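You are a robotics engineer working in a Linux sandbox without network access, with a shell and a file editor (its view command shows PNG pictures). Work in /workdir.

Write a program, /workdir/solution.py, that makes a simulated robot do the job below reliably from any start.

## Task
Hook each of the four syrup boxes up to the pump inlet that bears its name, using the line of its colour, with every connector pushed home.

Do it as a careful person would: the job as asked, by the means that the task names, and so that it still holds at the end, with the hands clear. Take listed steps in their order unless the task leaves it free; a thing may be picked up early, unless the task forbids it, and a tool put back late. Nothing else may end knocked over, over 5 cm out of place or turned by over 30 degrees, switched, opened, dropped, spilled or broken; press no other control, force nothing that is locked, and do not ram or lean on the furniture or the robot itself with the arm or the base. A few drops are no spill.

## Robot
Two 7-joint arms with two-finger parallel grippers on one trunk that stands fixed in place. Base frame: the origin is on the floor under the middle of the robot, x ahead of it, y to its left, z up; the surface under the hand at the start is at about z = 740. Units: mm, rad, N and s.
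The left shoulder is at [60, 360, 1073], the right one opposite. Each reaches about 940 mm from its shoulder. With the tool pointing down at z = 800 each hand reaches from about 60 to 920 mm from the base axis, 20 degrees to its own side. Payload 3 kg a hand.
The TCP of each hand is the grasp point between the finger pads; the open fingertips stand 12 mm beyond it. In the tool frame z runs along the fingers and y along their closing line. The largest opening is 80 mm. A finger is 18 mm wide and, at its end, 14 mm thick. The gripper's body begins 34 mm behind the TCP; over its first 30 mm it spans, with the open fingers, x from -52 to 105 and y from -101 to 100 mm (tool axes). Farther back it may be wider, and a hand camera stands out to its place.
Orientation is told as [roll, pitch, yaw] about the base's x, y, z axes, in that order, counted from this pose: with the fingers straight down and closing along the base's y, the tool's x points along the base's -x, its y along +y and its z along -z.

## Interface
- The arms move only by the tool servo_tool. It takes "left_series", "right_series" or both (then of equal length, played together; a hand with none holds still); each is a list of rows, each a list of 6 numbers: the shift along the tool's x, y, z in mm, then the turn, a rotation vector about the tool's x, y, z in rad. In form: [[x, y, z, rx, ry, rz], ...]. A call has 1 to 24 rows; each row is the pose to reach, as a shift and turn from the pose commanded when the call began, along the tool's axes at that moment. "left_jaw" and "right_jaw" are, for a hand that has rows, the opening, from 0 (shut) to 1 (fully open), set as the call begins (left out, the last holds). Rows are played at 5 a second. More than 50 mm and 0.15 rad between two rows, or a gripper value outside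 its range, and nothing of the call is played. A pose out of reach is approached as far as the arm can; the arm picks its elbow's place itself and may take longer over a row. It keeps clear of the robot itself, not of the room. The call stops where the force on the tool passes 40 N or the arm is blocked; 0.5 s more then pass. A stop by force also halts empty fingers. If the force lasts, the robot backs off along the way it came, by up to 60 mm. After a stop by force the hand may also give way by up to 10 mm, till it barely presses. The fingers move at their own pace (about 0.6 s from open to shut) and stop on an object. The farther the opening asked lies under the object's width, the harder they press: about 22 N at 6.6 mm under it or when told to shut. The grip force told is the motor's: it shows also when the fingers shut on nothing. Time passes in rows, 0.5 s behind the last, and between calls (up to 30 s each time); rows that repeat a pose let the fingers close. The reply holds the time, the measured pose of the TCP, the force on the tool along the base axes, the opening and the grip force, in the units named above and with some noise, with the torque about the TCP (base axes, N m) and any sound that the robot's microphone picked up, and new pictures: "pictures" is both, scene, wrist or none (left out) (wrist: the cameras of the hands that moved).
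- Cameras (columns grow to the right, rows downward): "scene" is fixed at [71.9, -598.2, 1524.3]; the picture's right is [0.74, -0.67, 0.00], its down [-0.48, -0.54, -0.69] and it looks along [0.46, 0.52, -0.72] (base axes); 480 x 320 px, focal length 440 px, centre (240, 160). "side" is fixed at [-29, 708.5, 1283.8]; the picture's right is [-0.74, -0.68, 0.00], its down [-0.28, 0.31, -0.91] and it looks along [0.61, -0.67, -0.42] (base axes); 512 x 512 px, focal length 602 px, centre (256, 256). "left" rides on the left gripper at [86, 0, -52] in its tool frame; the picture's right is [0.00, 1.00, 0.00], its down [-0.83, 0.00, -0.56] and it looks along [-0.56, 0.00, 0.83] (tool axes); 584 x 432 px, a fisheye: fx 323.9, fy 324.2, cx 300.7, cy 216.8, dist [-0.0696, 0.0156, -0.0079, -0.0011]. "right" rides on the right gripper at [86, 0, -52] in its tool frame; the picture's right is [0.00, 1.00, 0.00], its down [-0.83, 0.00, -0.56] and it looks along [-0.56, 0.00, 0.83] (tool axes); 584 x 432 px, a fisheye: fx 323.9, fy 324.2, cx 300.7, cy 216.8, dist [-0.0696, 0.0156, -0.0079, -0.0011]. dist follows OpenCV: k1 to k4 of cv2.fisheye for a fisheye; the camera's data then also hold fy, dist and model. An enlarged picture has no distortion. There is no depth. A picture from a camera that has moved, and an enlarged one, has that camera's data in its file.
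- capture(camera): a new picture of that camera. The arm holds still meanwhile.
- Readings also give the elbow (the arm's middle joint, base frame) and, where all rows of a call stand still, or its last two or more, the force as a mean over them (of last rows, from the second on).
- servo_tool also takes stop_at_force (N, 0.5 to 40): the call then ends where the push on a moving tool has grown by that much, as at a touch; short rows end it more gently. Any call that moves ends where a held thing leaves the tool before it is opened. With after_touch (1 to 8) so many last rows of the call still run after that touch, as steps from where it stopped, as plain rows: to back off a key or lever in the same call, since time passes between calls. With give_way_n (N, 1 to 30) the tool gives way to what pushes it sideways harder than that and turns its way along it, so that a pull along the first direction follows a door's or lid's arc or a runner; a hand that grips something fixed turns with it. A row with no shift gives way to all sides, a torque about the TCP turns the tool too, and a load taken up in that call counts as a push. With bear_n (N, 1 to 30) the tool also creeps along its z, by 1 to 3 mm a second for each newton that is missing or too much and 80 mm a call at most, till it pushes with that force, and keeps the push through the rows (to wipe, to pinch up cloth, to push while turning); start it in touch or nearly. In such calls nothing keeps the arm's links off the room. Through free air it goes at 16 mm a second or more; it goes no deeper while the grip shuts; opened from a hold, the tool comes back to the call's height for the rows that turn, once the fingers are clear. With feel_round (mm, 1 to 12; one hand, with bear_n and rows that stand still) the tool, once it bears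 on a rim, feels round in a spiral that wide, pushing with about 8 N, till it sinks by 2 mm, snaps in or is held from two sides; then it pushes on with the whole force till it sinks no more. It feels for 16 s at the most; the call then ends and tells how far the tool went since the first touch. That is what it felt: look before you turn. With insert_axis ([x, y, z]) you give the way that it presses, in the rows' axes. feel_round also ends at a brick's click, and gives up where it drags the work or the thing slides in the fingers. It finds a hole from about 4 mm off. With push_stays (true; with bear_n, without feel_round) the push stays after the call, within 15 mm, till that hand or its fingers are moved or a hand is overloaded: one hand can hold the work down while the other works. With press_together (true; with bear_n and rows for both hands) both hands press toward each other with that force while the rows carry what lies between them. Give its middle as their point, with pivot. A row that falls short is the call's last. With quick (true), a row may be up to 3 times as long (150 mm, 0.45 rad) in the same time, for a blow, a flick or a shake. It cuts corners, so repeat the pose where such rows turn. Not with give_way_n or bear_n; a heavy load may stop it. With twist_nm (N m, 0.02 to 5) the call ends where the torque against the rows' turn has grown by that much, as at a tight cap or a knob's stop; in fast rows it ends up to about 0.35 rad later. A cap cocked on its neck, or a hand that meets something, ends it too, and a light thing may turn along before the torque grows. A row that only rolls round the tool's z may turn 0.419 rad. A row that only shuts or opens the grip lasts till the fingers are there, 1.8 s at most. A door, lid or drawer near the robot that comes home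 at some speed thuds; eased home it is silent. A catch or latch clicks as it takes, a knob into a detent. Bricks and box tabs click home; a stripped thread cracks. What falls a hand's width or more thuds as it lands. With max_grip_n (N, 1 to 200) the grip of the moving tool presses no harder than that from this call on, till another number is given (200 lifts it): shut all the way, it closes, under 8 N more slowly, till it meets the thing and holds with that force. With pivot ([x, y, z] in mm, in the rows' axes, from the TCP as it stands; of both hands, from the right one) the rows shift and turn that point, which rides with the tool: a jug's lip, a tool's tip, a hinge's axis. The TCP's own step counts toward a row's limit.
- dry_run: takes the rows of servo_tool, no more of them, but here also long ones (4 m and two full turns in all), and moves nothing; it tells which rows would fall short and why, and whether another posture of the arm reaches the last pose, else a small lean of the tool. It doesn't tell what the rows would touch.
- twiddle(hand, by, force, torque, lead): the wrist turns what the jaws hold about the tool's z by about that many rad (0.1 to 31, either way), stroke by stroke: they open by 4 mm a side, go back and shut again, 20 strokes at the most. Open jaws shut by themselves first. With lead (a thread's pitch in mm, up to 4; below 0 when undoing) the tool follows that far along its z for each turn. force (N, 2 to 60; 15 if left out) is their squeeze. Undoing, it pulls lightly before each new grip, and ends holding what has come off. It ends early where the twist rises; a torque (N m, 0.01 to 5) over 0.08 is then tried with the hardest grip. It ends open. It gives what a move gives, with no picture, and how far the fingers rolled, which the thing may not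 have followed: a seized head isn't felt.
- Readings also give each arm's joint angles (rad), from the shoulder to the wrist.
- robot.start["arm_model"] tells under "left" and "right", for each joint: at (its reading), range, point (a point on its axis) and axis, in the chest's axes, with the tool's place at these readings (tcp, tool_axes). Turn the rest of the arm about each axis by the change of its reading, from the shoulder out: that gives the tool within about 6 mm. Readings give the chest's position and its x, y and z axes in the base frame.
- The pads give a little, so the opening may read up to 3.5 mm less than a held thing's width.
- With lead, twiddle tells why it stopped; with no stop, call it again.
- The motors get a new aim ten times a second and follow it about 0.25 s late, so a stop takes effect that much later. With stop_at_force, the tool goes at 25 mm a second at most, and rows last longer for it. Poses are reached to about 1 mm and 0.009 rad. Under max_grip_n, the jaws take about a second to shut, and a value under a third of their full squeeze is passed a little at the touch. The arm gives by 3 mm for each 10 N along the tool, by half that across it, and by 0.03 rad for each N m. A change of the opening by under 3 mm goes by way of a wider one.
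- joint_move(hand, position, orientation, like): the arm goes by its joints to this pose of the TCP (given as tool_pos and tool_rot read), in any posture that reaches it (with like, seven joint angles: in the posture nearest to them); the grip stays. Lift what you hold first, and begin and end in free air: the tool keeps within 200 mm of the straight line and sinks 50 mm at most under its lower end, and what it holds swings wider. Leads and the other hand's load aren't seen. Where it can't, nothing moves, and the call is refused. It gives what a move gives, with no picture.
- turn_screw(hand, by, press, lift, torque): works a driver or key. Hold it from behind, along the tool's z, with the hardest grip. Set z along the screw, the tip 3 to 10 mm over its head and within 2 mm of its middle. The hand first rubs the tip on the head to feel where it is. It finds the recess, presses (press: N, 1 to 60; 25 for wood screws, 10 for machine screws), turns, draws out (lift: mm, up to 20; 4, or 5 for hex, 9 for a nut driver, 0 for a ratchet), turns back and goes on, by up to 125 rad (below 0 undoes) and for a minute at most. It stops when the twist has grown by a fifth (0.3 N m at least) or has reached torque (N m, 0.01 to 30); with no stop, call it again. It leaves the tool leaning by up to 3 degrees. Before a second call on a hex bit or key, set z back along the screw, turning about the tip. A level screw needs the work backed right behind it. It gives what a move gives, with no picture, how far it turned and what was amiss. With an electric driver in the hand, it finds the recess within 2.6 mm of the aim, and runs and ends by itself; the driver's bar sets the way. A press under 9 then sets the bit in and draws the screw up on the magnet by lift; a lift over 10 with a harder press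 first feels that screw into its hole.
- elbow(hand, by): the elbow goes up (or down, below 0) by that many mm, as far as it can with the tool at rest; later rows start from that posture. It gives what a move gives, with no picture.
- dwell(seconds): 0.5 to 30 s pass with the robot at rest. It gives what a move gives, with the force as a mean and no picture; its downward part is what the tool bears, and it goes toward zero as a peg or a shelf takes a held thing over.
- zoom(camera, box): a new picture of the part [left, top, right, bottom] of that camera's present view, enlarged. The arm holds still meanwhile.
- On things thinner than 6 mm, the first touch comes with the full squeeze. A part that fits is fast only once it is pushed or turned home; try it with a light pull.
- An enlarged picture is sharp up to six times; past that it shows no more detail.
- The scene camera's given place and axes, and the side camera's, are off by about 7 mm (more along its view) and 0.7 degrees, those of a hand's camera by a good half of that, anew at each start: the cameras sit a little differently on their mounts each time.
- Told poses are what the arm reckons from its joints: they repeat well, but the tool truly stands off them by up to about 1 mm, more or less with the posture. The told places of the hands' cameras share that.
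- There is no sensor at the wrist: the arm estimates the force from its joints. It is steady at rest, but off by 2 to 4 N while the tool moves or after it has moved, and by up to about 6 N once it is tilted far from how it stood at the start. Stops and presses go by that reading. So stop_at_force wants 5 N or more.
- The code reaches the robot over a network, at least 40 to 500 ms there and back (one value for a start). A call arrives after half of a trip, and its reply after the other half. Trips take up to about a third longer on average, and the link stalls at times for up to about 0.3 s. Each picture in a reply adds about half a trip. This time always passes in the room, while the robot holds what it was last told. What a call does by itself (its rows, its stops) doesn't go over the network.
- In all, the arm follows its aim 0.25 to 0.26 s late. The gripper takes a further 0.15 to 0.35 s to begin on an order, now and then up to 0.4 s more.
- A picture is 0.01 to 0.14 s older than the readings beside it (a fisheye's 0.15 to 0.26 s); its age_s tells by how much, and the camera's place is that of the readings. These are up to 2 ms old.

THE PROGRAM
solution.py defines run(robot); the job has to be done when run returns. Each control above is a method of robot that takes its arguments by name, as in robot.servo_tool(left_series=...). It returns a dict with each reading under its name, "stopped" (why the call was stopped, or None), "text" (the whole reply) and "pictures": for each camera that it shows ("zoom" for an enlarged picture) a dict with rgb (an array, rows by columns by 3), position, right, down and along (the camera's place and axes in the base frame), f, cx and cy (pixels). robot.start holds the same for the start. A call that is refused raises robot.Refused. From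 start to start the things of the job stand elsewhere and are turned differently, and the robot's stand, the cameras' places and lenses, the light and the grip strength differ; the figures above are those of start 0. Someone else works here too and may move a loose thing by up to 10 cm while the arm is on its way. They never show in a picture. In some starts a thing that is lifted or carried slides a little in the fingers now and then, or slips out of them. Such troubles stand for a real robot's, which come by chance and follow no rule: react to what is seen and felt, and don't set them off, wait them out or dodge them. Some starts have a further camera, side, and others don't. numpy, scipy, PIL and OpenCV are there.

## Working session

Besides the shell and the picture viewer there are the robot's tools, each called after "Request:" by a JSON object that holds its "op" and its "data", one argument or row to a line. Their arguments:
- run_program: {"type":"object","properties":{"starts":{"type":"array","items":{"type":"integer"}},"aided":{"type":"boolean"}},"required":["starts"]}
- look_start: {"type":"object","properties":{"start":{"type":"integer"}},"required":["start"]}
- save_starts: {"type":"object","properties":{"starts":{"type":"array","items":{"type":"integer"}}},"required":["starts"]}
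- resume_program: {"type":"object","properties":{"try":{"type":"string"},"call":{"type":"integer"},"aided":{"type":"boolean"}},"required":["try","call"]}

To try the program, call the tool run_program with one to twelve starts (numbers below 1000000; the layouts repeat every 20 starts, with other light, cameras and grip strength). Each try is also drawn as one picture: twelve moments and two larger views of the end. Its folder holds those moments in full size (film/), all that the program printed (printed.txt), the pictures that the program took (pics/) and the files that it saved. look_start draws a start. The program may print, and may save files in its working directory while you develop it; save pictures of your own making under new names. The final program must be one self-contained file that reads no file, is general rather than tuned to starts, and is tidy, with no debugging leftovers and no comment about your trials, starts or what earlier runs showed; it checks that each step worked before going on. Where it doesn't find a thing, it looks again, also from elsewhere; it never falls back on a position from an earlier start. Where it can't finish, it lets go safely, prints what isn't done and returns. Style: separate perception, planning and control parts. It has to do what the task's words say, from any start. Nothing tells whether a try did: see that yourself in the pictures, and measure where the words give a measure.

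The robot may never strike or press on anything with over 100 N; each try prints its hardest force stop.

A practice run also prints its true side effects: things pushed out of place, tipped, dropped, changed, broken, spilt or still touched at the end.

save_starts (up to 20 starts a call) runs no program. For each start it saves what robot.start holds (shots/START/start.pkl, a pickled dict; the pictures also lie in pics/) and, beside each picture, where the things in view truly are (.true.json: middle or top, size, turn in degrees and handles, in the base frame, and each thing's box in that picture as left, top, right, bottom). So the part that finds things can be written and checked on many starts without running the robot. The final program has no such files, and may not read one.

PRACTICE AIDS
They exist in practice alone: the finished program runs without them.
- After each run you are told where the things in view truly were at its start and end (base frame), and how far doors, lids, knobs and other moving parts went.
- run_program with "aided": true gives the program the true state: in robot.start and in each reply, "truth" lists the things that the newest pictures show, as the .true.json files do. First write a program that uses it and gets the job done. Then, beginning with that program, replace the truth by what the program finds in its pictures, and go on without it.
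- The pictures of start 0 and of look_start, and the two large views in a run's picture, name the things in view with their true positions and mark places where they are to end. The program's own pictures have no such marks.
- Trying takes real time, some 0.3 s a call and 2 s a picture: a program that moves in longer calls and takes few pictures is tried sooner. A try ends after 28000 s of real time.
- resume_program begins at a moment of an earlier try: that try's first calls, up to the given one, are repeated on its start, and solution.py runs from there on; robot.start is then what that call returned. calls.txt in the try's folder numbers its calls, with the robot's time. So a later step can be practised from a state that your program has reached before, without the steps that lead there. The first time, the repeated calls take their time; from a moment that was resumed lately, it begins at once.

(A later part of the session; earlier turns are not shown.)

```bash
cd /workdir/dev; cat p2_view.py p3_rings.py; cat t63.py; cat t_common.py
```

```text
# ======================================================================================
# Perception
# ======================================================================================

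class View:
    """A picture of a hand camera, with the camera's mounting error taken out."""

    def __init__(self, picture, tool, mount=np.zeros(6), white=None, opening=80.0):
        self.picture, self.tool, self.white, self.opening = picture, tool, white, opening
        self.rgb = np.asarray(picture["rgb"], np.float32)
        self.focal = np.array([picture["f"], picture.get("fy", picture["f"])], float)
        self.centre = np.array([picture["cx"], picture["cy"]], float) - 0.5
        self.dist = np.asarray(picture["dist"], float) if picture.get("model") == "fisheye" else None
        told = np.array([picture["right"], picture["down"], picture["along"]], float).T
        u, _, vt = np.linalg.svd(told)
        self.told = Pose(np.asarray(picture["position"], float), u @ vt)
        self.camera = self.mounted(mount)

    def mounted(self, mount):
        return Pose(self.told.p + self.tool.R @ mount[:3], turn(self.tool.R @ mount[3:]) @ self.told.R)

    @cached_property
    def smoothed(self):
        return cv2.GaussianBlur(self.rgb, (0, 0), 1.2)

    def project(self, points):
        local = self.camera.to_local(points)
        if self.dist is None:
            return self.centre + self.focal * local[..., :2] / np.maximum(local[..., 2:], 1e-3)
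        off_axis = np.hypot(local[..., 0], local[..., 1]) + 1e-9
        angle = np.minimum(np.arctan2(off_axis, local[..., 2]), 1.45)
        bent = angle * np.polyval(np.r_[self.dist[::-1], 1.0], angle * angle)
        return self.centre + self.focal * local[..., :2] * (bent / off_axis)[..., None]

    def shows(self, pixels, border=2):
        height, width = self.rgb.shape[:2]
        u, v = pixels[..., 0], pixels[..., 1]
        inside = (u >= border) & (u < width - border) & (v >= border) & (v < height - border)
        if self.dist is not None:
            inside &= np.linalg.norm((pixels - self.centre) / self.focal, axis=-1) < 0.95
        return inside

    def sample(self, pixels, image=None):
        image = self.rgb if image is None else image
        flat = np.asarray(pixels, np.float32).reshape(-1, 2)
        count = len(flat)
        flat = np.pad(flat, ((0, -count % 1024), (0, 0))).reshape(-1, 1024, 2)
        values = cv2.remap(image, flat, None, cv2.INTER_LINEAR, borderMode=cv2.BORDER_REPLICATE)
        return values.reshape((-1,) + image.shape[2:])[:count].reshape(pixels.shape[:-1] + image.shape[2:])

    def mm_per_pixel(self, point):
        return float(np.linalg.norm(point - self.camera.p) / self.focal[0])

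    def at_height(self, points, z):
        """The points at height z on the lines of sight through the given points."""
        rays = points - self.camera.p
        return self.camera.p + rays * ((z - self.camera.p[2]) / rays[..., 2])[..., None]

    def past_hand(self, points):
        """False for the points that the camera's own hand hides."""
        eye = self.tool.to_local(self.camera.p)
        ray = self.tool.to_local(points) - eye
        ahead = np.maximum(-ray[..., 0], 1e-6)
        z = eye[2] + ray[..., 2] * (eye[0] - 10.0) / ahead
        y = np.abs(eye[1] + ray[..., 1] * eye[0] / ahead) - self.opening / 2
        return (z > 14.0) | ((z > -28.0) & ((y < -6.0) | (y > 28.0 - 0.5 * z)))


def table_colour(view):
    points = grid_of(np.arange(350.0, 470, 5), np.arange(-250.0, 250, 5) + view.camera.p[1], TABLE_Z).reshape(-1, 3)
    return np.median(view.sample(view.project(points)), 0)


def log_colour(rgb):
    return np.log(np.asarray(rgb, np.float32) + 6.0)


def chroma(rgb, white):
    """Colours without their brightness, taken against the colour of the table."""
    tint = log_colour(rgb) - log_colour(white)
    return tint - tint.mean(-1, keepdims=True)


def hue_purity_depth(rgb, white):
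    """Hue in degrees, purity and depth of colours, taken against the colour of the table."""
    tint = log_colour(rgb) - log_colour(white)
    depth = -tint.min(-1)
    hue = np.degrees(np.arctan2(tint[..., 1] - tint[..., 2], tint[..., 0] - tint[..., 1]))
    return hue, np.ptp(tint, axis=-1) / np.maximum(depth, 0.15), depth


def step_along(profiles, offsets):
    """Place and height of the steepest rise of each profile."""
    slope = np.diff(profiles, axis=1)
    middles = (offsets[1:] + offsets[:-1]) / 2
    width = max(2, len(middles) // 6)
    summed = cv2.GaussianBlur(slope.astype(np.float32), (0, 1), width / 2, borderType=cv2.BORDER_CONSTANT)
    place = np.argmax(summed, axis=1).astype(float)
    index = np.arange(len(middles))
    for _ in range(3):
        weight = np.maximum(slope, 0) * np.clip(1.5 * width + 1 - np.abs(index - place[:, None]), 0, 1)
        place = (weight @ index + 1e-6 * place) / (weight.sum(1) + 1e-6)
    return np.interp(place, index, middles), weight.sum(1)


# ---- Ports ---------------------------------------------------------------------------

@dataclass
class Ring:
    """The coloured ring round a port; the pose's x points into the port."""
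    pose: Pose
    rgb: np.ndarray
    backing: np.ndarray
    support: float
    hollow: bool

    def port(self, white):
        """The port that has such a ring: boxes are of brown card, the pump is grey."""
        hue, purity, _ = hue_purity_depth(self.rgb, white)
        if purity < 0.2:
            return None
        colour = "green" if hue > 100 else "red" if hue < 30 else "orange" if purity > 0.63 else "brown"
        tint = log_colour(self.backing) - log_colour(white)
        return Port("box" if tint[0] - tint[2] > 0.35 else "pump", colour)


def circle(radius, angles):
    return np.stack(np.broadcast_arrays(0.0, radius * np.cos(angles), radius * np.sin(angles)), -1)


def ring_candidates(view, xs, ys, most=14):
    """Places at port height where the picture shows an even ring on an even, unlike backing."""
    grid = grid_of(xs, ys, PORT_Z)[:, :, 0]
    pixels = view.project(grid)
    usable = view.shows(pixels, 8) & view.past_hand(grid) & (grid[..., 0] > view.camera.p[0] + 60)
    if not usable.any():
        return []
    image = cv2.GaussianBlur(log_colour(view.rgb), (0, 0), 0.7)
    points, pixels = grid[usable], pixels[usable]
    upward = view.project(points + UP) - pixels
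    angles = np.arange(10) * np.pi / 5
    pattern = np.r_[circle(14.5, angles), circle(24.5, angles), circle(7.0, angles[::2]), circle(0.0, angles[:1])]
    best, best_yaw = np.zeros(usable.shape, np.float32), np.zeros(usable.shape)
    for yaw in np.radians([-30, -15, 0, 15, 30]):
        across = view.project(points + heading(yaw + np.pi / 2)) - pixels
        spots = pixels[:, None] + pattern[None, :, 1:2] * across[:, None] + pattern[None, :, 2:3] * upward[:, None]
        values = view.sample(spots, image)
        ring, backing, middle = values[:, :10], values[:, 10:20], values[:, 20:]
        contrast = np.linalg.norm(ring.mean(1) - backing.mean(1), axis=-1)
        hollow = np.linalg.norm(middle - ring.mean(1, keepdims=True), axis=-1).mean(1)
        spread = np.sqrt(ring.var(1).sum(-1)) + np.sqrt(backing.var(1).sum(-1))
        score = np.zeros(usable.shape, np.float32)
        score[usable] = np.minimum(contrast, 2.0 * hollow) / (spread + 0.06)
        best_yaw[score > best] = yaw
        best = np.maximum(best, score)
    peaks = np.argwhere((best == cv2.dilate(best, np.ones((11, 11)))) & (best > 0.7))
    peaks = sorted(map(tuple, peaks), key=lambda at: -best[at])[:most]
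    return [level_pose(grid[at], best_yaw[at]) for at in peaks]


def ring_edges(view, pose, reach):
    """Points of the ring's outer edge near where `pose` has it, and the ring's two colours."""
    angles = np.arange(48) * np.pi / 24
    offsets = np.linspace(-reach, reach, 25)
    points = pose.to_world(circle(RING_OUTER + offsets[None, :], angles[:, None]))
    pixels = view.project(points)
    seen = view.shows(pixels).all(1) & view.past_hand(points[:, 12])
    if seen.sum() < 16:
        return None
    inner = view.sample(view.project(pose.to_world(circle(14.5, angles[seen]))))
    outer = view.sample(view.project(pose.to_world(circle(25.0, angles[seen]))))
    backing = np.median(outer, 0)
    odd = np.linalg.norm(outer - backing, axis=1)
    rgb = np.median(inner[odd <= np.percentile(odd, 65)], 0)
    change = backing - rgb
    size = change @ change + 1e-6
    values = view.sample(pixels[seen]) - rgb
    profiles = values @ change / size
    place, height = step_along(profiles, offsets)
    foreign = np.linalg.norm(values - np.clip(profiles, -0.3, 1.3)[..., None] * change, axis=-1).max(1)
    good = (height > 0.45) & (height < 1.8) & (foreign < 0.45 * np.sqrt(size) + 6)
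    return pose.to_world(circle(RING_OUTER + place[good], angles[seen][good])), rgb, backing


def fit_ring(view, guess, height_sigma=0.3, yaw_sigma=0.5, reach=5.0):
    """The ring near `guess`, fitted to its outer edge, or None where there is none."""
    eye = view.camera.p
    pixel = view.mm_per_pixel(guess.p)
    noise = 0.1 + 0.3 * pixel
    start = np.r_[guess.p, guess.yaw, 0.0]
    sigma = np.array([30.0, 30.0, height_sigma, yaw_sigma, 0.03 + 0.3 * pixel])
    x = start.copy()
    for width in (reach, max(3.0, 3 * pixel), max(1.5, 2.5 * pixel)):
        found = ring_edges(view, level_pose(x[:3], x[3]), width)
        if found is None or len(found[0]) < 14:
            return None
        rays = found[0] - eye

        def misfit(x):
            normal = heading(x[3])
            hits = eye + rays * ((x[:3] - eye) @ normal / (rays @ normal))[:, None]
            return np.r_[(np.linalg.norm(hits - x[:3], axis=1) - RING_OUTER - x[4]) / noise, (x - start) / sigma]

        x = least_squares(misfit, x, loss="soft_l1", x_scale=[1, 1, 1, 0.05, 1], max_nfev=20).x
    support = np.sum(np.abs(misfit(x)[:len(rays)]) < 2.0) / 48
    pose = level_pose(x[:3], x[3])
    middle = view.sample(view.project(pose.to_world(circle(np.array([[3.0], [7.2]]), np.arange(12) * np.pi / 6))))
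    hollow = np.median(np.linalg.norm(middle - found[1], axis=-1), axis=1).max()
    contrast = np.linalg.norm(found[2] - found[1])
    if support < 0.3 or contrast < 8 or abs(wrap(x[3])) > 1.2:
        return None
    return Ring(pose, found[1], found[2], support, hollow > 0.3 * contrast)


def find_rings(view, near=None, radius=130.0):
    """All rings in the picture, or those within `radius` of a point."""
    if near is None:
        xs, ys = np.arange(340.0, 860.0, 3.0), np.arange(-660.0, 660.0, 3.0)
    else:
        xs, ys = (np.arange(c - radius, c + radius, 3.0) for c in near[:2])
    rings = []
    for guess in ring_candidates(view, xs, ys):
        ring = fit_ring(view, guess)
        if ring and ring.hollow and ring.support > 0.65:
            if all(np.linalg.norm(ring.pose.p - other.pose.p) > 25 for other in rings):
                rings.append(ring)
    return rings


Sighting = namedtuple("Sighting", "view port pose")


def sight_ports(view, near=None):
    named = [(ring.port(view.white), ring.pose) for ring in find_rings(view, near)]
    return [Sighting(view, port, pose) for port, pose in named if port]


def agreeing(sightings, port, within=20.0):
    """The largest group of sightings that have the port in one place; the latest such group."""
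    seen = [s for s in reversed(sightings) if s.port == port]
    groups = [[s for s in seen if np.linalg.norm(s.pose.p - one.pose.p) < within] for one in seen]
    return max(groups, key=len, default=[])


def between_fingers(views):
    """The point midway between the open fingers' dark pads, in the frame of the camera that took the pictures."""
    view, brightest = views[0], np.max([view.rgb.mean(-1) for view in views], 0)
    step, heights = 0.2, np.arange(-20.0, 45.0, 0.5)
    outward = grid_of(-9.0, np.arange(22.0, 58.0, step), heights)[0]
    greys = view.sample(view.project(view.tool.to_world([outward * [1, -1, 1], outward])), brightest)
    shade = np.maximum.accumulate(np.clip((np.percentile(greys, 3) + 45.0 - greys) / 25.0, 0, 1), axis=1)
    edges, on_pads = step * (1 - shade).sum(1), shade[:, -1].min(0) > 0.95
    middle = [-9.0, np.median((edges[1] - edges[0])[on_pads]) / 2, np.median(heights[on_pads])]
    return view.camera.to_local(view.tool.to_world(middle))


def fit_mount(views, sightings):
    """The shift and turn of a camera on its hand with which it sees each port in one place, and the fingers alike."""
    groups = [group for group in (agreeing(sightings, port) for port in PORTS) if len(group) > 1]
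    middle = between_fingers(views)

    def misfit(x):
        places = x[6:].reshape(-1, 3)
        aside = views[0].tool.to_local(views[0].mounted(x[:6]).to_world(middle))[1:2]
        parts = [x[:3] / 4.0, x[3:6] / 0.008, (places[:, 2] - PORT_Z) / 0.5, np.tile(aside / 0.15, 8)]
        for group, place in zip(groups, places):
            for view, _, pose in group:
                local = view.mounted(x[:6]).to_local(place)
                parts.append((local - unit(view.camera.to_local(pose.p)) * np.linalg.norm(local)) / 0.2)
        return np.concatenate(parts)

    start = np.r_[np.zeros(6), np.ravel([group[0].pose.p for group in groups])]
    scale = np.r_[np.ones(3), np.full(3, 0.003), np.ones(3 * len(groups))]
    return least_squares(misfit, start, loss="soft_l1", x_scale=scale).x[:6]


def remounted(sighting, mount):
    old = sighting.view
    view = View(old.picture, old.tool, mount, old.white)
    place = view.at_height(view.camera.to_world(old.camera.to_local(sighting.pose.p)), PORT_Z)
    return Sighting(view, sighting.port, Pose(place, sighting.pose.R))


def median_pose(poses):
    return level_pose(np.median([pose.p for pose in poses], 0), np.median([pose.yaw for pose in poses]))


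def crossing_point(sightings):
    """The point that is nearest to all the lines of sight."""
    eyes = np.array([s.view.camera.p for s in sightings])
    rays = unit(np.array([s.pose.p for s in sightings]) - eyes)
    across = np.eye(3) - rays[:, :, None] * rays[:, None, :]
    return np.linalg.solve(across.sum(0), np.einsum("nij,nj->i", across, eyes))


def propped_boxes(groups):
    """The boxes whose ports are higher than the pump's: they stand on a tube."""
    heights = {port: crossing_point(group)[2] for port, group in groups.items() if len(group) > 1}
    level = np.median(list(heights.values()))
    return [port for port, height in heights.items() if port.kind == "box" and height > level + 2.3]


Block = namedtuple("Block", "name face width depth height")


def blocks_of(ports):
    """The boxes and the pump, from the poses of their ports."""
    blocks = [Block(port, pose, BOX_WIDTH, BOX_DEPTH, BOX_HEIGHT) for port, pose in ports.items() if port.kind == "box"]
    inlets = [pose for port, pose in ports.items() if port.kind == "pump"]
    middle = level_pose(np.mean([pose.p for pose in inlets], 0), np.median([pose.yaw for pose in inlets]))
    return blocks + [Block("pump", middle, PUMP_WIDTH, PUMP_DEPTH, PUMP_HEIGHT)]


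def corners_of(block, margin=0.0):
    half, foot = block.width / 2 + margin, TABLE_Z - block.face.p[2]
    local = product((-margin, block.depth + margin), (-half, half), (foot, foot + block.height + margin))
    return block.face.to_world(list(local))
exec(open('/workdir/dev/t_common.py').read())
def face_depth(view, face):
    depths = np.arange(-7.0, 7.1, 0.2)
    asides = np.multiply.outer([-1, 1], [14.5, 16.0, 17.5, 22.5, 24.0, 25.5])
    colours = log_colour(view.sample(view.project(face.to_world(grid_of(depths, asides.ravel(), 0.0)[:, :, 0]))))
    colours = colours.reshape(len(depths), 2, 2, 3, 3).mean(3)
    contrast = np.linalg.norm(colours[:, :, 0] - colours[:, :, 1], axis=-1)
    contrast = cv2.GaussianBlur(contrast, (1, 0), 0, sigmaY=3.0)
    return depths[np.argmax(contrast, 0)], contrast.max(0), depths[np.argmax(contrast.min(1))], contrast.min(1).max()
rows=[]; cache={}
import os
if os.path.exists('/workdir/view/gapfits.pkl'): cache=pickle.load(open('/workdir/view/gapfits.pkl','rb'))
for folder,c,port,pr,roll,old,pic,tp,tR,cp,cR,w in pickle.load(open('/workdir/view/gaps.pkl','rb')):
    v=View(dict(pic,rgb=cv2.imdecode(pic['rgb'],1)),Pose(tp,tR),white=w); v.camera=Pose(cp,cR)
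    face=level_pose(pr[:3],np.radians(pr[3]))
    if (folder,c) not in cache:
        guesses = [seat(face, np.radians(roll) + twist).along(-out) for out in (1.0, 7.0) for twist in (-0.3, 0.0, 0.3)]
        pose, support = max((fit_body([v], guess, (0.3, 0.02, 0.3)) for guess in guesses), key=lambda fit: fit[1])
        cache[folder,c]=(pose.p,pose.R,support)
    p,R,support=cache[folder,c]; off=seat(face).to_local(p)
    d=face_depth(v,face.shifted(off[1]*face.R[:,1]))
    rows.append((folder[-3:],c,port,old,-off[0],d[2]-off[0],d[3],d[0]-off[0],d[1],support,face.to_local(v.camera.p)))
pickle.dump(cache,open('/workdir/view/gapfits.pkl','wb'))
G=np.array([r[5] for r in rows]); print(np.percentile(G,[1,5,25,50,75,95,99]),np.percentile([r[6] for r in rows],[0,1,5,25,50]),np.percentile([r[9] for r in rows],[0,1,5,25,50]))
for r in rows:
    if abs(r[5]-np.median(G))>0.9: print(*[np.round(x,2) if not isinstance(x,str) else x for x in r])
import pickle, glob, time, sys, json, re
src = ''.join(open(f).read() for f in sorted(glob.glob('/workdir/dev/p[0-9]*.py')))
exec(compile(src, 'all', 'exec'), globals())
import util
np.set_printoptions(precision=2, suppress=True, linewidth=170)
def tool_of(rep, h): return Pose(np.array(rep[h + '_tool_pos'], float), Rotation.from_euler('xyz', rep[h + '_tool_rot']).as_matrix() @ TOOL_DOWN)
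def true_ports(s):
    out = {}
    for t in util.truth(s):
        if 'box' in t['name']:
            y = np.radians(t['yaw'] + 90); out[t['name'].split()[0]] = (np.array(t['centre']) - 85 * heading(y), np.degrees(y))
    return out
def survey_views(s, run='006'):
    st = pickle.load(open(f'/workdir/shots/{s}/start.pkl', 'rb'))
    rel = {h: View(st['pictures'][h], tool_of(st, h)).told.inverse() @ tool_of(st, h) for h in HANDS}
    out = []
    for h, rep, pic in pickle.load(open(f'/workdir/runs/{run}_start{s}/log.pkl', 'rb')):
        if pic.get('model') == 'fisheye': tool = View(pic, Pose(np.zeros(3), np.eye(3))).told @ rel[h]
        out.append((h, View(pic, tool)))
    return out
def run_views(folder, refit=False):
    """{call number: (hand, View)} with the mounts fitted in that run."""
    from PIL import Image
    folder = '/workdir/runs/' + folder
    data = pickle.load(open(folder + '/log.pkl', 'rb')); start, log = data[:2]
    cal = data[2] if len(data) > 2 else None
    files = sorted((f for f in glob.glob(folder + '/pics/*.png') if not f.split('/')[-1].startswith('000')), key=lambda f: int(f.split('/')[-1].split('_')[0]))
    out, rd, k = {}, dict(start), 0
    for i, (n, kw, rep) in enumerate(log):
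        rd.update(rep)
        for cam, pic in rep.get('pictures', {}).items():
            h = kw.get('camera', cam)
            pic = dict(pic, rgb=np.array(Image.open(files[k]).convert('RGB'))); k += 1
            if h in HANDS: out[i + 1] = (h, View(pic, tool_of(rd, h), *(cal[h] if cal else ())))
    if refit:
        for h in HANDS:
            vs = [View(v.picture, v.tool, np.zeros(6), v.white) for k, (hh, v) in sorted(out.items())[:8] if hh == h]
            m = fit_mount(vs, sum((sight_ports(v) for v in vs), []))
            for hh, v in out.values():
                if hh == h: v.camera = v.mounted(m)
    return out
def overlay(view, poses, path=None, scale=1):
    im = cv2.resize(view.rgb.astype(np.uint8), None, fx=scale, fy=scale).copy()
    for pose, col in poses:
        pts, nrm = outline_of(view, pose)
        for u, v in (outline_pixels(view, pose, pts, nrm) + 0.5) * scale - 0.5: cv2.circle(im, (int(round(u)), int(round(v))), 1, col, -1)
    if path: cv2.imwrite(path, im[..., ::-1])
    return im
def folder_views(folder, s):
    """[(file number, hand, kind, View)] from a run's pics alone; mounts fitted from its first 8 pictures."""
    st = pickle.load(open(f'/workdir/shots/{s % 20}/start.pkl', 'rb'))
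    rel = {h: View(st['pictures'][h], tool_of(st, h)).told.inverse() @ tool_of(st, h) for h in HANDS}
    files = sorted((f for f in glob.glob(f'/workdir/runs/{folder}/pics/*.png') if not f.split('/')[-1].startswith('000')), key=lambda f: int(f.split('/')[-1].split('_')[0]))
    out = []; last = {}
    for f in files:
        n, kind = f.split('/')[-1][:-4].split('_'); pic = util.load(f)
        if kind in HANDS: h = kind
        else: h = min(last, key=lambda k: np.linalg.norm(last[k] - pic['position'])) if min(np.linalg.norm(last[k] - pic['position']) for k in last) < 2 else h
        if kind in HANDS: last[h] = pic['position']
        out.append((int(n), h, kind, View(pic, View(pic, Pose(np.zeros(3), np.eye(3))).told @ rel[h])))
    for h in HANDS:
        vs = [v for n, hh, k, v in out[:8] if hh == h]
        table = vs[0].project(grid_of(np.arange(350.0, 470, 5), np.arange(-250.0, 250, 5) + vs[0].camera.p[1], TABLE_Z))
        white = np.median(vs[0].sample(table).reshape(-1, 3), 0)
        for v in vs: v.white = white
        m = fit_mount(vs, sum((sight_ports(v) for v in vs), []))
        for n, hh, k, v in out:
            if hh == h: v.white = white; v.camera = v.mounted(m)
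    return out
def hovers(path='/workdir/view/hovers.pkl'):
    def mk(e):
        pic, tp, tR, cp, cR, w = e; v = View(dict(pic, rgb=cv2.imdecode(pic['rgb'], 1)), Pose(tp, tR), white=w); v.camera = Pose(cp, cR); return v
    for folder, a, b, h, col, c, yaw, A, B in pickle.load(open(path, 'rb')):
        yield f'{folder[-2:]}:{b}', h, col, level_pose(c, np.radians(yaw)).along(-1.0), mk(A), mk(B)
def crop(v, poses, centre, mm=32, size=240, label='', gamma=0.65):
    import copy
    p = v.project(centre).astype(int); r = int(mm / v.mm_per_pixel(centre)); w = copy.copy(v); w.rgb = 255 * (v.rgb / 255) ** gamma
    im = np.pad(overlay(w, poses), ((400, 400), (400, 400), (0, 0)))
    im = cv2.resize(im[p[1] + 400 - r:p[1] + 400 + r, p[0] + 400 - r:p[0] + 400 + r], (size, size), interpolation=cv2.INTER_AREA)
    cv2.putText(im, label, (3, 14), 0, 0.45, (0, 0, 255), 1); return im
def sheet(ims, cols, path='/workdir/view/a.png'):
    ims = ims + [ims[0] * 0] * (-len(ims) % cols)
    cv2.imwrite(path, np.vstack([np.hstack(ims[k:k + cols]) for k in range(0, len(ims), cols)])[..., ::-1])
```

```bash
cd /workdir/dev; cat p5_plan.py
```

```text
# ======================================================================================
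# Planning
# ======================================================================================

CLEAR_Z = TABLE_Z + BOX_HEIGHT + 55.0
LEANS = np.radians([23.0, 19.0, 27.0, 15.0, 31.0])
ROLLS = np.radians(np.arange(-40.0, 41.0, 5.0))
PINCH_LEANS = np.radians([10.0, 20.0, 28.0, 33.0, 0.0, -10.0, -20.0, -30.0])
COLLAR_OPENING, PINCH_OPENING, TUBE_OPENING = 22.0, 45.0, 34.0
BACK = np.array([-1.0, 0.0, 0.0])
EASY_STRAIN, MOST_STRAIN = 25.0, 110.0
MOST_MOVES, MOST_TUGS = 10, 3


def balls(low, high, radius, step):
    """Balls (x, y, z, radius) that line a rounded box."""
    low, high = np.add(low, radius), np.subtract(high, radius)
    points = grid_of(*(np.linspace(a, b, 2 + int((b - a) / step)) for a, b in zip(low, high))).reshape(-1, 3)
    points = points[(np.isclose(points, low) | np.isclose(points, high)).any(1)]
    return np.c_[points, np.full(len(points), radius)]


HAND_SHAPE = np.vstack([
    balls((-19, -101, -100), (19, 101, -34), 10, 12),
    balls((-52, -17, -80), (-15, 17, -44), 4, 10),
    balls((70, -14, -80), (92, 14, -49), 3, 8),
    balls((19, -14, -95), (108, 14, -67), 4, 15),
    balls((-52, -52, -290), (52, 52, -100), 40, 30)])
FINGER_SHAPE = np.vstack([balls((-9, 0, -12), (9, 14, 12), 1.5, 6), balls((-10, 4, -34), (10, 30, -12), 4, 10)])
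CONNECTOR_BODY, CONNECTOR_STEM = (-BODY_HALF, BODY_HALF), ((COLLAR_END, -6, -6), (SPIGOT_END, 6, 6))
CONNECTOR_SHAPE = np.vstack([balls(*CONNECTOR_BODY, 4, 8), balls(*CONNECTOR_STEM, 5.5, 6)])


def hand_shape(opening, grasp=None):
    """The hand as balls in the tool's frame; with a grasp, also the connector that it holds."""
    finger = FINGER_SHAPE + [0.0, opening / 2, 0.0, 0.0]
    held = [np.c_[grasp.to_local(CONNECTOR_SHAPE[:, :3]), CONNECTOR_SHAPE[:, 3]]] if grasp else []
    return np.vstack([HAND_SHAPE, finger, finger * [1, -1, 1, 1]] + held)


def fingertip_reach(lean):
    return 9.0 * np.cos(lean) + 12.0 * np.sin(lean)


def lean_of(tool):
    return float(np.arccos(np.clip(-tool.R[2, 2], -1.0, 1.0)))


def facing(tool):
    """The heading in which a hand's camera looks."""
    return wrap(tool.yaw - np.pi)


def camera_at(place, yaw, lean):
    """The pose of the tool that puts its camera at a place."""
    axes = tool_axes(yaw, lean)
    return Pose(np.asarray(place, float) - axes @ CAMERA_IN_TOOL, axes)


def strain(hand, tools):
    """For each pose of a tool, by how much the arm is more folded, stretched or cocked at the wrist than it likes."""
    pointing = np.array([tool.R[:, 2] for tool in tools])
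    wrists = np.array([tool.p for tool in tools]) - WRIST_LENGTH * pointing
    outward = wrists - SHOULDERS[hand]
    along, across = np.sum(outward * pointing, 1), np.linalg.norm(np.cross(outward, pointing), axis=1) - WRIST_OFFSET
    span = np.hypot(along, across)
    spread = np.arccos(np.clip((span ** 2 + FOREARM ** 2 - UPPER_ARM ** 2) / (2 * span * FOREARM), -1.0, 1.0))
    wrist_bend = np.arctan2(across, along) - spread - FOREARM_KINK
    to_other_arm = np.linalg.norm((wrists - SHOULDERS[hand] * [1, -1, 1])[:, :2], axis=1)
    excess = [235.0 - span, -100.0 * wrist_bend, 0.1 * (span - 520.0), 2.0 * (span - 680.0), 270.0 - to_other_arm]
    return np.maximum(excess, 0).sum(0)


def strain_from_above(hand, tools):
    """For each pose of a tool, the worst strain on the way straight down to it."""
    lifted = [[at_height(tool, z) for tool in tools] for z in (CLEAR_Z - 110.0, CLEAR_Z)]
    return np.max([strain(hand, poses) for poses in [tools] + lifted], 0)


def collar_grasp(lean):
    """The tool in the connector's frame with the fingers on the collar, right behind the body."""
    height = 12.0 * np.cos(lean) + 9.0 * np.sin(lean) + 2.0 - BODY_HALF[2]
    return Pose(np.array([-BODY_HALF[0] - fingertip_reach(lean), 0.0, height]), tool_axes(0.0, lean))


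def pinch_grasp(yaw, lean):
    """The tool in the connector's frame with the fingertips on the body's two ends."""
    axes = tool_axes(yaw, lean)
    return Pose(-17.5 * axes[:, 2], axes)


def above_table(tool, shape, gap=1.5):
    """The pose, raised if need be so that the shape keeps off the table."""
    lowest = np.min(tool.to_world(shape[:, :3])[:, 2] - shape[:, 3])
    return tool.shifted(max(TABLE_Z + gap - lowest, 0.0) * UP)


def as_taken(pose, lean):
    """The frame in which to take a connector by its collar: unrolled, and pitched as far as the hand can follow."""
    pitch = np.clip(pose.pitch, LEANS.min() - lean - 0.15, LEANS.max() - lean + 0.02)
    return tilted_pose(pose.along(-BODY_HALF[0]).p, pose.yaw, pitch).along(BODY_HALF[0])


def steps_along(start, path, step, turn_step):
    poses = []
    for a, b in zip([start] + path, path):
        count = np.ceil(max(np.linalg.norm(b.p - a.p) / step, np.linalg.norm(turn_of(a.R.T @ b.R)) / turn_step, 1e-3))
        poses += [a.towards(b, (k + 1) / count) for k in range(int(count))]
    return poses


class Obstacles:
    """Things on the table as maps of the distance to them, one map for each height."""

    ORIGIN, SIZE, CELL = np.array([50.0, -800.0]), (600, 1067), 1.5

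    def __init__(self, outlines=(), points=np.zeros((0, 3))):
        masks = {}
        for outline in outlines:
            mask = masks.setdefault(4 * np.ceil(outline[:, 2].max() / 4), np.ones(self.SIZE, np.uint8))
            cv2.fillConvexPoly(mask, cv2.convexHull(np.stack(self.cells(outline)[::-1], -1).astype(np.int32)), 0)
        tops = TABLE_Z + 8 * np.ceil((points[:, 2] + TUBE_RADIUS - TABLE_Z) / 8)
        for top in np.unique(tops):
            masks.setdefault(top, np.ones(self.SIZE, np.uint8))[self.cells(points[tops == top])] = 0
        self.layers = [(top, self.CELL * cv2.distanceTransform(mask, cv2.DIST_L2, 5)) for top, mask in masks.items()]

    def cells(self, points):
        cells = np.clip(np.rint((points[..., :2] - self.ORIGIN) / self.CELL).astype(int), 0, np.array(self.SIZE) - 1)
        return cells[..., 0], cells[..., 1]

    def clearance(self, poses, shape):
        """For each pose the gap between the shape there and the nearest thing."""
        points = np.array([pose.to_world(shape[:, :3]) for pose in poses], np.float32).reshape(-1, len(shape), 3)
        cells = self.cells(points)
        gaps = np.full(points.shape[:2], 500.0, np.float32)
        for top, distance in self.layers:
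            gaps = np.minimum(gaps, np.hypot(distance[cells], np.maximum(points[..., 2] - top, 0)))
        return (gaps - shape[:, 3]).min(1)


def connector_outlines(pose):
    return [pose.to_world(list(product(*zip(low, high)))) for low, high in (CONNECTOR_BODY, CONNECTOR_STEM)]


def solids(scene, without=None):
    """Boxes, pump and connectors."""
    poses = [c.pose for c in scene.loose if c is not without] + [seat(scene.ports[port]) for port in scene.plugged]
    return Obstacles([corners_of(block) for block in blocks_of(scene.ports)] + sum(map(connector_outlines, poses), []))


def other_tubes(scene, connector):
    return Obstacles(points=np.vstack([points for colour, points in scene.tubes.items() if colour != connector.colour]))


def carry_routes(hand, obstacles, start, goal, shape, heights):
    """Free ways by which to carry something up, round the boxes' near side and down; the easiest first."""
    routes = []
    for z in list(heights) + [CLEAR_Z - 70.0, CLEAR_Z - 35.0, CLEAR_Z]:
        first, last = at_height(start, z), at_height(goal, z)
        middle = first.towards(last, 0.5)
        detours = [[], [Pose(middle.p, first.R)], [Pose(middle.p, last.R)], [middle.shifted(-40.0 * BACK)]]
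        detours += [[pose.shifted(back * BACK) for pose in poses] for back in (30.0, 60.0, 100.0, 150.0)
                    for poses in ([middle], [first, last])]
        for detour in detours:
            poses = [first] + steps_along(first, detour + [last], 10.0, 0.08)
            gaps = obstacles.clearance(poses, shape)
            if gaps.min() >= min(14.0, gaps[0] - 1.0, gaps[-1] - 1.0):
                cost = strain(hand, poses).max() + 0.3 * (z - min(heights)) + 0.5 * len(poses) + 3.0 * len(detour)
                routes.append((cost, [first] + detour + [last, goal]))
    return [route for _, route in sorted(routes, key=lambda entry: entry[0])[:20]]


def ways_up(tool, z, shoulder):
    """Ways up for an empty hand: straight, or for a cramped arm with the tool tipped or away from the shoulder."""
    outward = unit((tool.p - shoulder) * [1, 1, 0])
    for away, tip in product((0.0, 60.0), (0.0, 0.3, 0.55, -0.35, 0.8)):
        yield [Pose(at_height(tool, z).p + away * outward, turn(tip * np.cross(outward, UP)) @ tool.R)]


def overhead_pose(hand, pose, grasp):
    """From where a hand looks down on a connector: right above it and facing as it will take it, if the arm allows."""
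    place = at_height(pose, CLEAR_Z + 75.0).p
    inward = unit((SHOULDERS[hand] - place) * [1, 1, 0])
    options = np.array(list(product((1.0, 0.7, 0.4, 0.0), (0.0, 45.0, 90.0))))
    tools = [camera_at(place + nearer * inward, share * facing(pose @ grasp), np.radians(-15.0))
             for share, nearer in options]
    return tools[int(np.argmin(strain(hand, tools) + options @ [-30.0, 0.5]))]


def viewing_pose(home, grasp):
    """Where the hand stops on its way in, to look at the port."""
    return home.along(-36.0).shifted(68.0 * home.R[:, 2]) @ grasp


@dataclass
class Action:
    """Something that a hand does so that a connector gets into a port; `grasp` is the tool in the connector's frame."""
    hand: str
    port: Port
    connector: Connector
    grasp: Pose
    cost: float

    def way_down(self):
        pick = self.connector.pose @ self.grasp
        return [overhead_pose(self.hand, self.connector.pose, self.grasp), at_height(pick, CLEAR_Z), pick]


@dataclass
class Plug(Action):
    """Take a connector by its collar and push it into its port."""
    roll: float
    route: list
    easy: bool
    tube_gap: float

    def way(self, scene):
        home = seat(scene.ports[self.port], self.roll)
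        return self.way_down() + self.route + [home.along(-28.0) @ self.grasp, home @ self.grasp]


@dataclass
class Shift(Action):
    """Pinch a connector by its ends and lay it where a hand can get at its collar; the tool goes to `goal`."""
    goal: Pose

    def way(self, _scene):
        way = self.way_down()
        return way + [way[-1].shifted(35.0 * UP), self.goal.shifted(35.0 * UP), self.goal]


@dataclass
class Tug(Shift):
    """Jerk a tube out from under a box, too fast for the heavy box to follow, and lay its connector down."""
    stroke: list

    def way(self, scene):
        way = super().way(scene)
        return way[:-2] + self.stroke + way[-2:]


@dataclass
class Drag(Shift):
    """Draw a connector out of a corner by its tube."""


@dataclass
class Nudge(Action):
    """Push back a box that stands in the hand's way to a port."""
    box: Port
    distance: float

    def way(self, scene):
        start, end = (scene.ports[self.box].along(depth) @ self.grasp for depth in (-15.0, self.distance))
        return [at_height(start, CLEAR_Z), start, end, start]


def ends_and_ports(scene):
    """Each loose connector with the port that it goes to; of two, the left one goes to the left port."""
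    pairs = []
    for colour in COLOURS:
        ends = sorted((c for c in scene.loose if c.colour == colour), key=lambda c: c.pose.p[1])
        ports = [port for port in PORTS if port.colour == colour and port not in scene.plugged]
        ports.sort(key=lambda port: scene.ports[port].p[1])
        if len(ends) == 1 and len(ports) == 2:
            ports = [ports[int(ends[0].pose.yaw > 0)]]
        pairs += zip(ends, ports)
    return pairs


Entry = namedtuple("Entry", "cost hand lean roll strain poses")


def entries(obstacles, port_pose, margin=4.0):
    """For each hand and lean that allow it, the best roll with which to push a connector home; the best first."""
    found = []
    for lean in LEANS:
        grasp, homes = collar_grasp(lean), [seat(port_pose, roll) for roll in ROLLS]
        ways = [[home.along(depth) @ grasp for depth in (1.5, -20.0)] for home in homes]
        room = obstacles.clearance(sum(ways, []), HAND_SHAPE).reshape(-1, 2).min(1)
        views_from = [viewing_pose(home, grasp) for home in homes]
        for hand in HANDS:
            strains = np.maximum(strain(hand, views_from), strain(hand, [way[0] for way in ways]))
            costs = np.degrees(np.abs(ROLLS) + 0.8 * abs(lean - LEANS[0])) + 2.5 * np.maximum(11.0 - room, 0) + strains
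            costs[(room < margin) | (strains > MOST_STRAIN)] = np.inf
            best = int(np.argmin(costs))
            if np.isfinite(costs[best]):
                found.append(Entry(costs[best], hand, lean, ROLLS[best], strains[best], ways[best]))
    return sorted(found, key=lambda entry: entry.cost)


def nudges_for(scene, connector, port):
    """Pushes of a box that let a hand at a port: shut fingertips high on the box's face, the hand above its top."""
    fingertips = Pose(np.array([-fingertip_reach(LEANS[0]), 0.0, 108.0]), tool_axes(0.0, LEANS[0]))
    boxes = [box for box in BOXES if box != port and apart(scene.ports[box], scene.ports[port]) < 280.0]
    for box, distance in product(boxes, (10.0, 20.0, 30.0, 40.0)):
        moved = replace(scene, ports={**scene.ports, box: scene.ports[box].along(distance)}, loose=[])
        if entries(solids(moved), scene.ports[port], 7.0):
            for hand in HANDS:
                cost = distance + strain(hand, [scene.ports[box] @ fingertips])[0]
                yield Nudge(hand, port, connector, fingertips, cost, box, distance)


def future_tube(scene, port):
    """Where a tube may hang once it is in a port: it curves down to the table and toward the pump's middle."""
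    face = scene.ports[port]
    side = np.sign(face.to_local(blocks_of(scene.ports)[-1].face.p)[1])
    radius, run = grid_of([110.0, 170.0, 400.0], np.arange(0.0, 170.0, 4.0)).reshape(-1, 2).T
    back, aside = radius * np.sin(run / radius), side * radius * (1.0 - np.cos(run / radius))
    return seat(face).to_world(np.c_[COLLAR_END - back, aside, hanging_height(run) - PORT_Z])


def in_the_way(scene, port, entry, poses):
    """Whether connectors that lie so are under the hand at a port, or would be hard to get at once that is plugged."""
    places = np.array([pose.along(-12.0).p[:2] for pose in poses])
    hand = np.vstack([np.c_[pose.to_world(HAND_SHAPE[:, :3]), HAND_SHAPE[:, 3]] for pose in entry.poses])
    low = hand[hand[:, 2] - hand[:, 3] < LYING_Z + BODY_HALF[2] + 6.0]
    under_hand = (cdist(places, low[:, :2]) < low[:, 3] + 42.0).any(1)
    under_tube = cdist(places, future_tube(scene, port)[:, :2]).min(1) < 42.0
    return under_hand | under_tube | (np.linalg.norm(places - scene.ports[port].p[:2], axis=1) < 135.0)


def spoils(scene, port, entries_elsewhere):
    """Whether a connector in this port, or its tube, would be in the hand's way at other ports."""
    later = Obstacles(connector_outlines(seat(scene.ports[port])), future_tube(scene, port))
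    return any(later.clearance(entry.poses, HAND_SHAPE).min() < 7.0 for entry in entries_elsewhere)


def plugs_for(scene, connector, port):
    hard, soft = solids(scene, connector), other_tubes(scene, connector)
    shape, options = hand_shape(COLLAR_OPENING), entries(hard, scene.ports[port])
    for entry in options:
        grasp = collar_grasp(entry.lean)
        poses = [connector.pose.along(back) @ grasp for back in (0.0, -5.0)]
        view_from = viewing_pose(seat(scene.ports[port], entry.roll), grasp)
        route = [at_height(poses[0], view_from.p[2]), view_from]
        worst = max(strain_from_above(entry.hand, poses).max(),
                    strain(entry.hand, steps_along(route[0], route, 40.0, 0.3)).max())
        if hard.clearance(poses, shape).min() >= 4.0 and worst < MOST_STRAIN:
            cost = entry.cost + max(worst - entry.strain, 0.0)
            easy = worst < entry.strain + EASY_STRAIN and cost < options[0].cost + 2 * EASY_STRAIN
            tube_gap = soft.clearance(poses, shape).min()
            yield Plug(entry.hand, port, connector, grasp, cost, entry.roll, route, easy, tube_gap)


def shifts_for(scene, connector, port, lanes, least=15.0):
    """Ways to lay the connector where it can be taken by its collar, out of the way of the given entries."""
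    hard, soft = solids(scene, connector), other_tubes(scene, connector)
    here, shape = connector.pose, hand_shape(PINCH_OPENING)
    options = list(product((-np.pi / 2, np.pi / 2), np.radians([0, -10, 10, -20, 20]), PINCH_LEANS))
    grasps = [pinch_grasp(side + skew, tilt) for side, skew, tilt in options]
    picks = [here @ grasp for grasp in grasps]
    room = hard.clearance(picks, shape)
    costs = (np.degrees([abs(skew) + 0.2 * abs(tilt - PINCH_LEANS[0]) + 0.3 * abs(wrap(here.yaw + side))
                         for side, skew, tilt in options])
             + 3.0 * np.maximum(12.0 - room, 0) + 3.0 * np.maximum(2.0 - soft.clearance(picks, shape), 0))
    goals, goal_costs = resting_places(scene, connector, port, lanes, least) if room.max() >= 3.0 else ([], [])
    for hand in HANDS if goals else ():
        strains = strain_from_above(hand, picks)
        for k in [k for k in np.argsort(costs + strains) if room[k] >= 3.0 and strains[k] < MOST_STRAIN][:3]:
            side, _, tilt = options[k]
            tilts = np.array([tilt, max(tilt, 0.0)])
            tools = [goal @ pinch_grasp(side, then) for goal in goals for then in tilts]
            totals = 0.3 * np.add.outer(goal_costs, 100.0 * (tilts - tilt)).ravel() + strain_from_above(hand, tools)
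            totals[hard.clearance(tools, shape) < 5.0] = np.inf
            if np.isfinite(totals.min()):
                cost = costs[k] + strains[k] + totals.min()
                yield Shift(hand, port, connector, grasps[k], cost, tools[np.argmin(totals)])


def tugs_for(scene, box):
    """Ways to free the tube that is nearest to a corner of a box. A tug along the box's face would drag the box."""
    corners = scene.ports[box].to_world([[0.0, side * BOX_WIDTH / 2, 0.0] for side in (-1, 1)])[:, :2]
    gaps = {colour: cdist(corners, tube[:, :2]).min(1, initial=np.inf) for colour, tube in scene.tubes.items()}
    colour = min(gaps, key=lambda colour: gaps[colour].min())
    pin = np.r_[corners[np.argmin(gaps[colour])], LYING_Z + 32.0]
    for connector, port in ends_and_ports(scene):
        if port.colour == colour and gaps[colour].min() < 20.0:
            away, hard = (connector.pose.p - pin)[:2], solids(scene, connector)
            for shift, slant in product(shifts_for(scene, connector, port, {}), np.radians([45.0, 55.0])):
                yaw = np.sign(away[1]) * (np.pi / 2 + slant)
                stroke = [level_pose(pin + (np.linalg.norm(away) + extra) * heading(yaw), yaw) @ shift.grasp
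                          for extra in (-35.0, 55.0)]
                if hard.clearance(stroke, hand_shape(32.0, shift.grasp)).min() > 5.0:
                    cost = shift.cost + strain(shift.hand, stroke).max() - 60.0 * slant
                    yield Tug(**vars(replace(shift, cost=cost)), stroke=stroke)


def free_stretches(tube, start):
    """Where a tube lies straight on the table: the place, its heading and how far along the tube from `start`."""
    points = np.vstack([start, tube[::16]])
    steps = cdist(points[:, :2], points[:, :2])
    for point, distance in zip(points, dijkstra(np.where(steps < 45.0, steps, 0.0), indices=0)):
        near = tube[np.linalg.norm(tube - point, axis=1) < 16.0, :2]
        if len(near) > 100 and 15.0 < distance < 380.0 and point[2] < LYING_Z:
            spread, ways = np.linalg.eigh(np.cov(near.T))
            if spread[1] > 6.0 * spread[0]:
                yield np.r_[near.mean(0), TABLE_Z], np.arctan2(ways[1, 1], ways[0, 1]), distance


def drags_for(scene, connector, port):
    """Places at which to take the connector's tube, each with a pull away from the connector and from the boxes."""
    hard, soft = solids(scene), other_tubes(scene, connector)
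    shape = np.vstack([hand_shape(opening) for opening in (TUBE_OPENING, TUBE_OPENING / 3)])
    seats = [seat(scene.ports[other]) for other in scene.plugged if other.colour == connector.colour]
    drags = []
    for place, yaw, distance in free_stretches(scene.tubes[connector.colour], connector.pose.along(COLLAR_END - 8.0).p):
        for skew, back in product((0.0, 0.4, -0.4, 0.7, -0.7), (0.9, 0.5, 0.1)):
            pick = Pose(place + 13.5 * UP, tool_axes(np.arctan(np.tan(yaw + skew)), 0.0))
            pull = (80.0 + 0.2 * distance) * unit(unit((place - connector.pose.p) * [1, 1, 0]) + back * BACK)
            goal = Pose(np.r_[np.clip((place + pull)[:2], *scene.area), pick.p[2] + 3.0], pick.R)
            taut = any(apart(goal, end) > max(apart(pick, end), LINE_LENGTH - distance - 120.0) for end in seats)
            room = hard.clearance([pick, goal], shape).min() if apart(pick, goal) > 30.0 and not taut else 0.0
            if room >= 6.0:
                crowded = max(4.0 - soft.clearance([pick], shape)[0], 0)
                cost = 0.3 * distance + 30.0 * (1.0 + abs(skew) - back) + max(20.0 - room, 0) + 12.0 * crowded
                drags += [Drag(hand, port, connector, connector.pose.inverse() @ pick,
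                               cost + strain_from_above(hand, [pick, goal]).max(), goal) for hand in HANDS]
    return sorted(drags, key=lambda drag: drag.cost)[:60:10]


def resting_places(scene, connector, port, lanes, least):
    """Poses on the table, at least so far from a connector, at which a hand can take it for its port; and their costs.

    A connector trails its stiff tube: wherever it is laid, it turns toward where that comes from.
    """
    hard, soft = solids(scene, connector), other_tubes(scene, connector)
    here, shape = connector.pose, hand_shape(COLLAR_OPENING)
    offsets = np.arange(-224.0, 225.0, 16.0)
    places = grid_of(here.p[0] + offsets, here.p[1] + offsets, LYING_Z).reshape(-1, 3)
    places = places[((places[:, :2] > scene.area[0]) & (places[:, :2] < scene.area[1])).all(1)]
    ends = [(seat(scene.ports[p]).p, 0.8 * LINE_LENGTH) for p in scene.plugged if p.colour == connector.colour]
    ends += [(c.pose.p, LINE_LENGTH + 20.0) for c in scene.loose if c.colour == connector.colour and c is not connector]
    for end, length in ends:
        places = places[np.linalg.norm(places - end, axis=1) < max(length, np.linalg.norm(here.p - end))]
    options = entries(solids(replace(scene, loose=[])), scene.ports[port])
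    if not options or not len(places):
        return [], []
    local = here.to_local(places)
    distances = np.linalg.norm(local, axis=1)
    trailing = wrap(here.yaw + 0.6 * np.arctan2(local[:, 1], np.maximum(local[:, 0] + 170.0, 100.0)))
    goals = [level_pose(place, yaw) for place, yaw in zip(places, trailing)]
    costs = distances + 0.7 * np.maximum(-local[:, 0], 0) + 2.0 * np.degrees(np.maximum(np.abs(trailing) - 1.75, 0))
    costs += 8.0 * np.maximum(6.0 - soft.clearance(goals, CONNECTOR_SHAPE), 0)
    for other, entry in lanes.items():
        costs += 250.0 * in_the_way(scene, other, entry, goals)
    room = hard.clearance(goals, CONNECTOR_SHAPE)
    for twist in (-0.25, 0.25):
        tools = [goal @ level_pose(np.zeros(3), twist) @ collar_grasp(options[0].lean) for goal in goals]
        room = np.minimum(room, hard.clearance(tools, shape))
        strains = {hand: strain_from_above(hand, tools) for hand in HANDS}
        costs += 4.0 * np.maximum(14.0 - soft.clearance(tools, shape), 0)
        costs += 1.5 * np.min([entry.cost - options[0].cost + strains[entry.hand] for entry in options], 0)
    costs += 5.0 * np.maximum(25.0 - room, 0)
    best = [k for k in np.argsort(costs) if room[k] >= 5.0 and distances[k] >= least][:60]
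    return [goals[k] for k in best], costs[best]


class Planner:
    """Proposes what to do next, and remembers what has failed.

    The pump's ends go before the boxes' ends, as hardly a connector lies where their tubes come
    down. A port waits while the hand needs the room before it at another port. A connector is shifted
    only where it can't well be taken as it lies, or where it is in the way; the more often it has been
    shifted, the less the planner asks of its place.
    """

    def __init__(self):
        self.failed, self.moves, self.tugs = [], Counter(), 0

    def note(self, action, worked):
        if isinstance(action, Tug):
            self.tugs += 1
        elif not isinstance(action, Plug):
            self.moves[action.port] += 1
        if not worked:
            self.failed.append(action)

    def failures(self, kind, connector):
        """How often an action of this kind has failed on the connector as it lies now."""
        return sum(type(action) is kind and action.connector.colour == connector.colour
                   and apart(action.connector.pose, connector.pose) < 12.0 for action in self.failed)

    def ranked(self, actions):
        """The actions by their cost, to which each failure of their like adds."""
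        def cost(action):
            alike = [old for old in self.failed
                     if (type(old), old.port, old.hand) == (type(action), action.port, action.hand)]
            return action.cost + sum(25.0 if np.allclose(old.grasp.R, action.grasp.R) else 12.0 for old in alike)

        return sorted(actions, key=cost)

    def actions(self, scene):
        for box in scene.propped if self.tugs < MOST_TUGS else ():
            yield from self.ranked(tugs_for(scene, box))
        fixed = solids(replace(scene, loose=[]))
        ends, best = {}, {}
        for connector, port in ends_and_ports(scene):
            options = entries(fixed, scene.ports[port])
            if options:
                ends[port], best[port] = connector, options[0]
            elif self.moves[port] < MOST_MOVES:
                yield from self.ranked(nudges_for(scene, connector, port))
        rivals = {port: [best[other] for other in ends if other != port and other.kind == port.kind] for port in ends}
        rank = {port: (port.kind == "box", spoils(scene, port, rivals[port])) for port in ends}
        for counts, level in product(((0, 1), (2, 3)), sorted(set(rank.values()))):
            for actions in self.remedies(scene, ends, best, rank, level, counts):
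                yield from self.ranked(actions)

    def remedies(self, scene, ends, best, rank, level, counts):
        """Groups of actions for the ports of one rank, the most direct first, of kinds that have failed so often."""
        def due(kind, port):
            return self.failures(kind, ends[port]) == count and (kind is Plug or self.moves[port] < MOST_MOVES)

        def good_enough(plug):
            moves = self.moves[plug.port]
            return (plug.easy or moves >= 3) and (plug.tube_gap > 1.0 or moves >= 2 and not count)

        @cache
        def plugs(port):
            return list(plugs_for(scene, ends[port], port))

        hindering = {port: [other for other in ends if other != port and self.moves[other] < 3
                            and in_the_way(scene, port, best[port], [ends[other].pose])[0]]
                     for port in ends if rank[port] == level}
        stage = sorted(hindering, key=lambda port: (len(hindering[port]), -ends[port].pose.p[0]))
        to_move = [(port, moved) for port in stage for moved in hindering[port] or [port]]
        for count in counts:
            free = [port for port in stage if due(Plug, port) and not hindering[port]]
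            yield from (filter(good_enough, plugs(port)) for port in free)
            for port, moved in (pair for pair in to_move if due(Shift, pair[1])):
                lanes = {other: best[other] for other in ends
                         if other != moved and (other == port or rank[other] < rank[moved])}
                yield shifts_for(scene, ends[moved], moved, lanes, 15.0 + 20.0 * min(self.moves[moved], 3))
            yield from map(plugs, free)
            yield from (drags_for(scene, ends[moved], moved) for _, moved in to_move if due(Drag, moved))
        for count, port in product(counts, stage):
            if hindering[port] and due(Plug, port):
                yield plugs(port)
```

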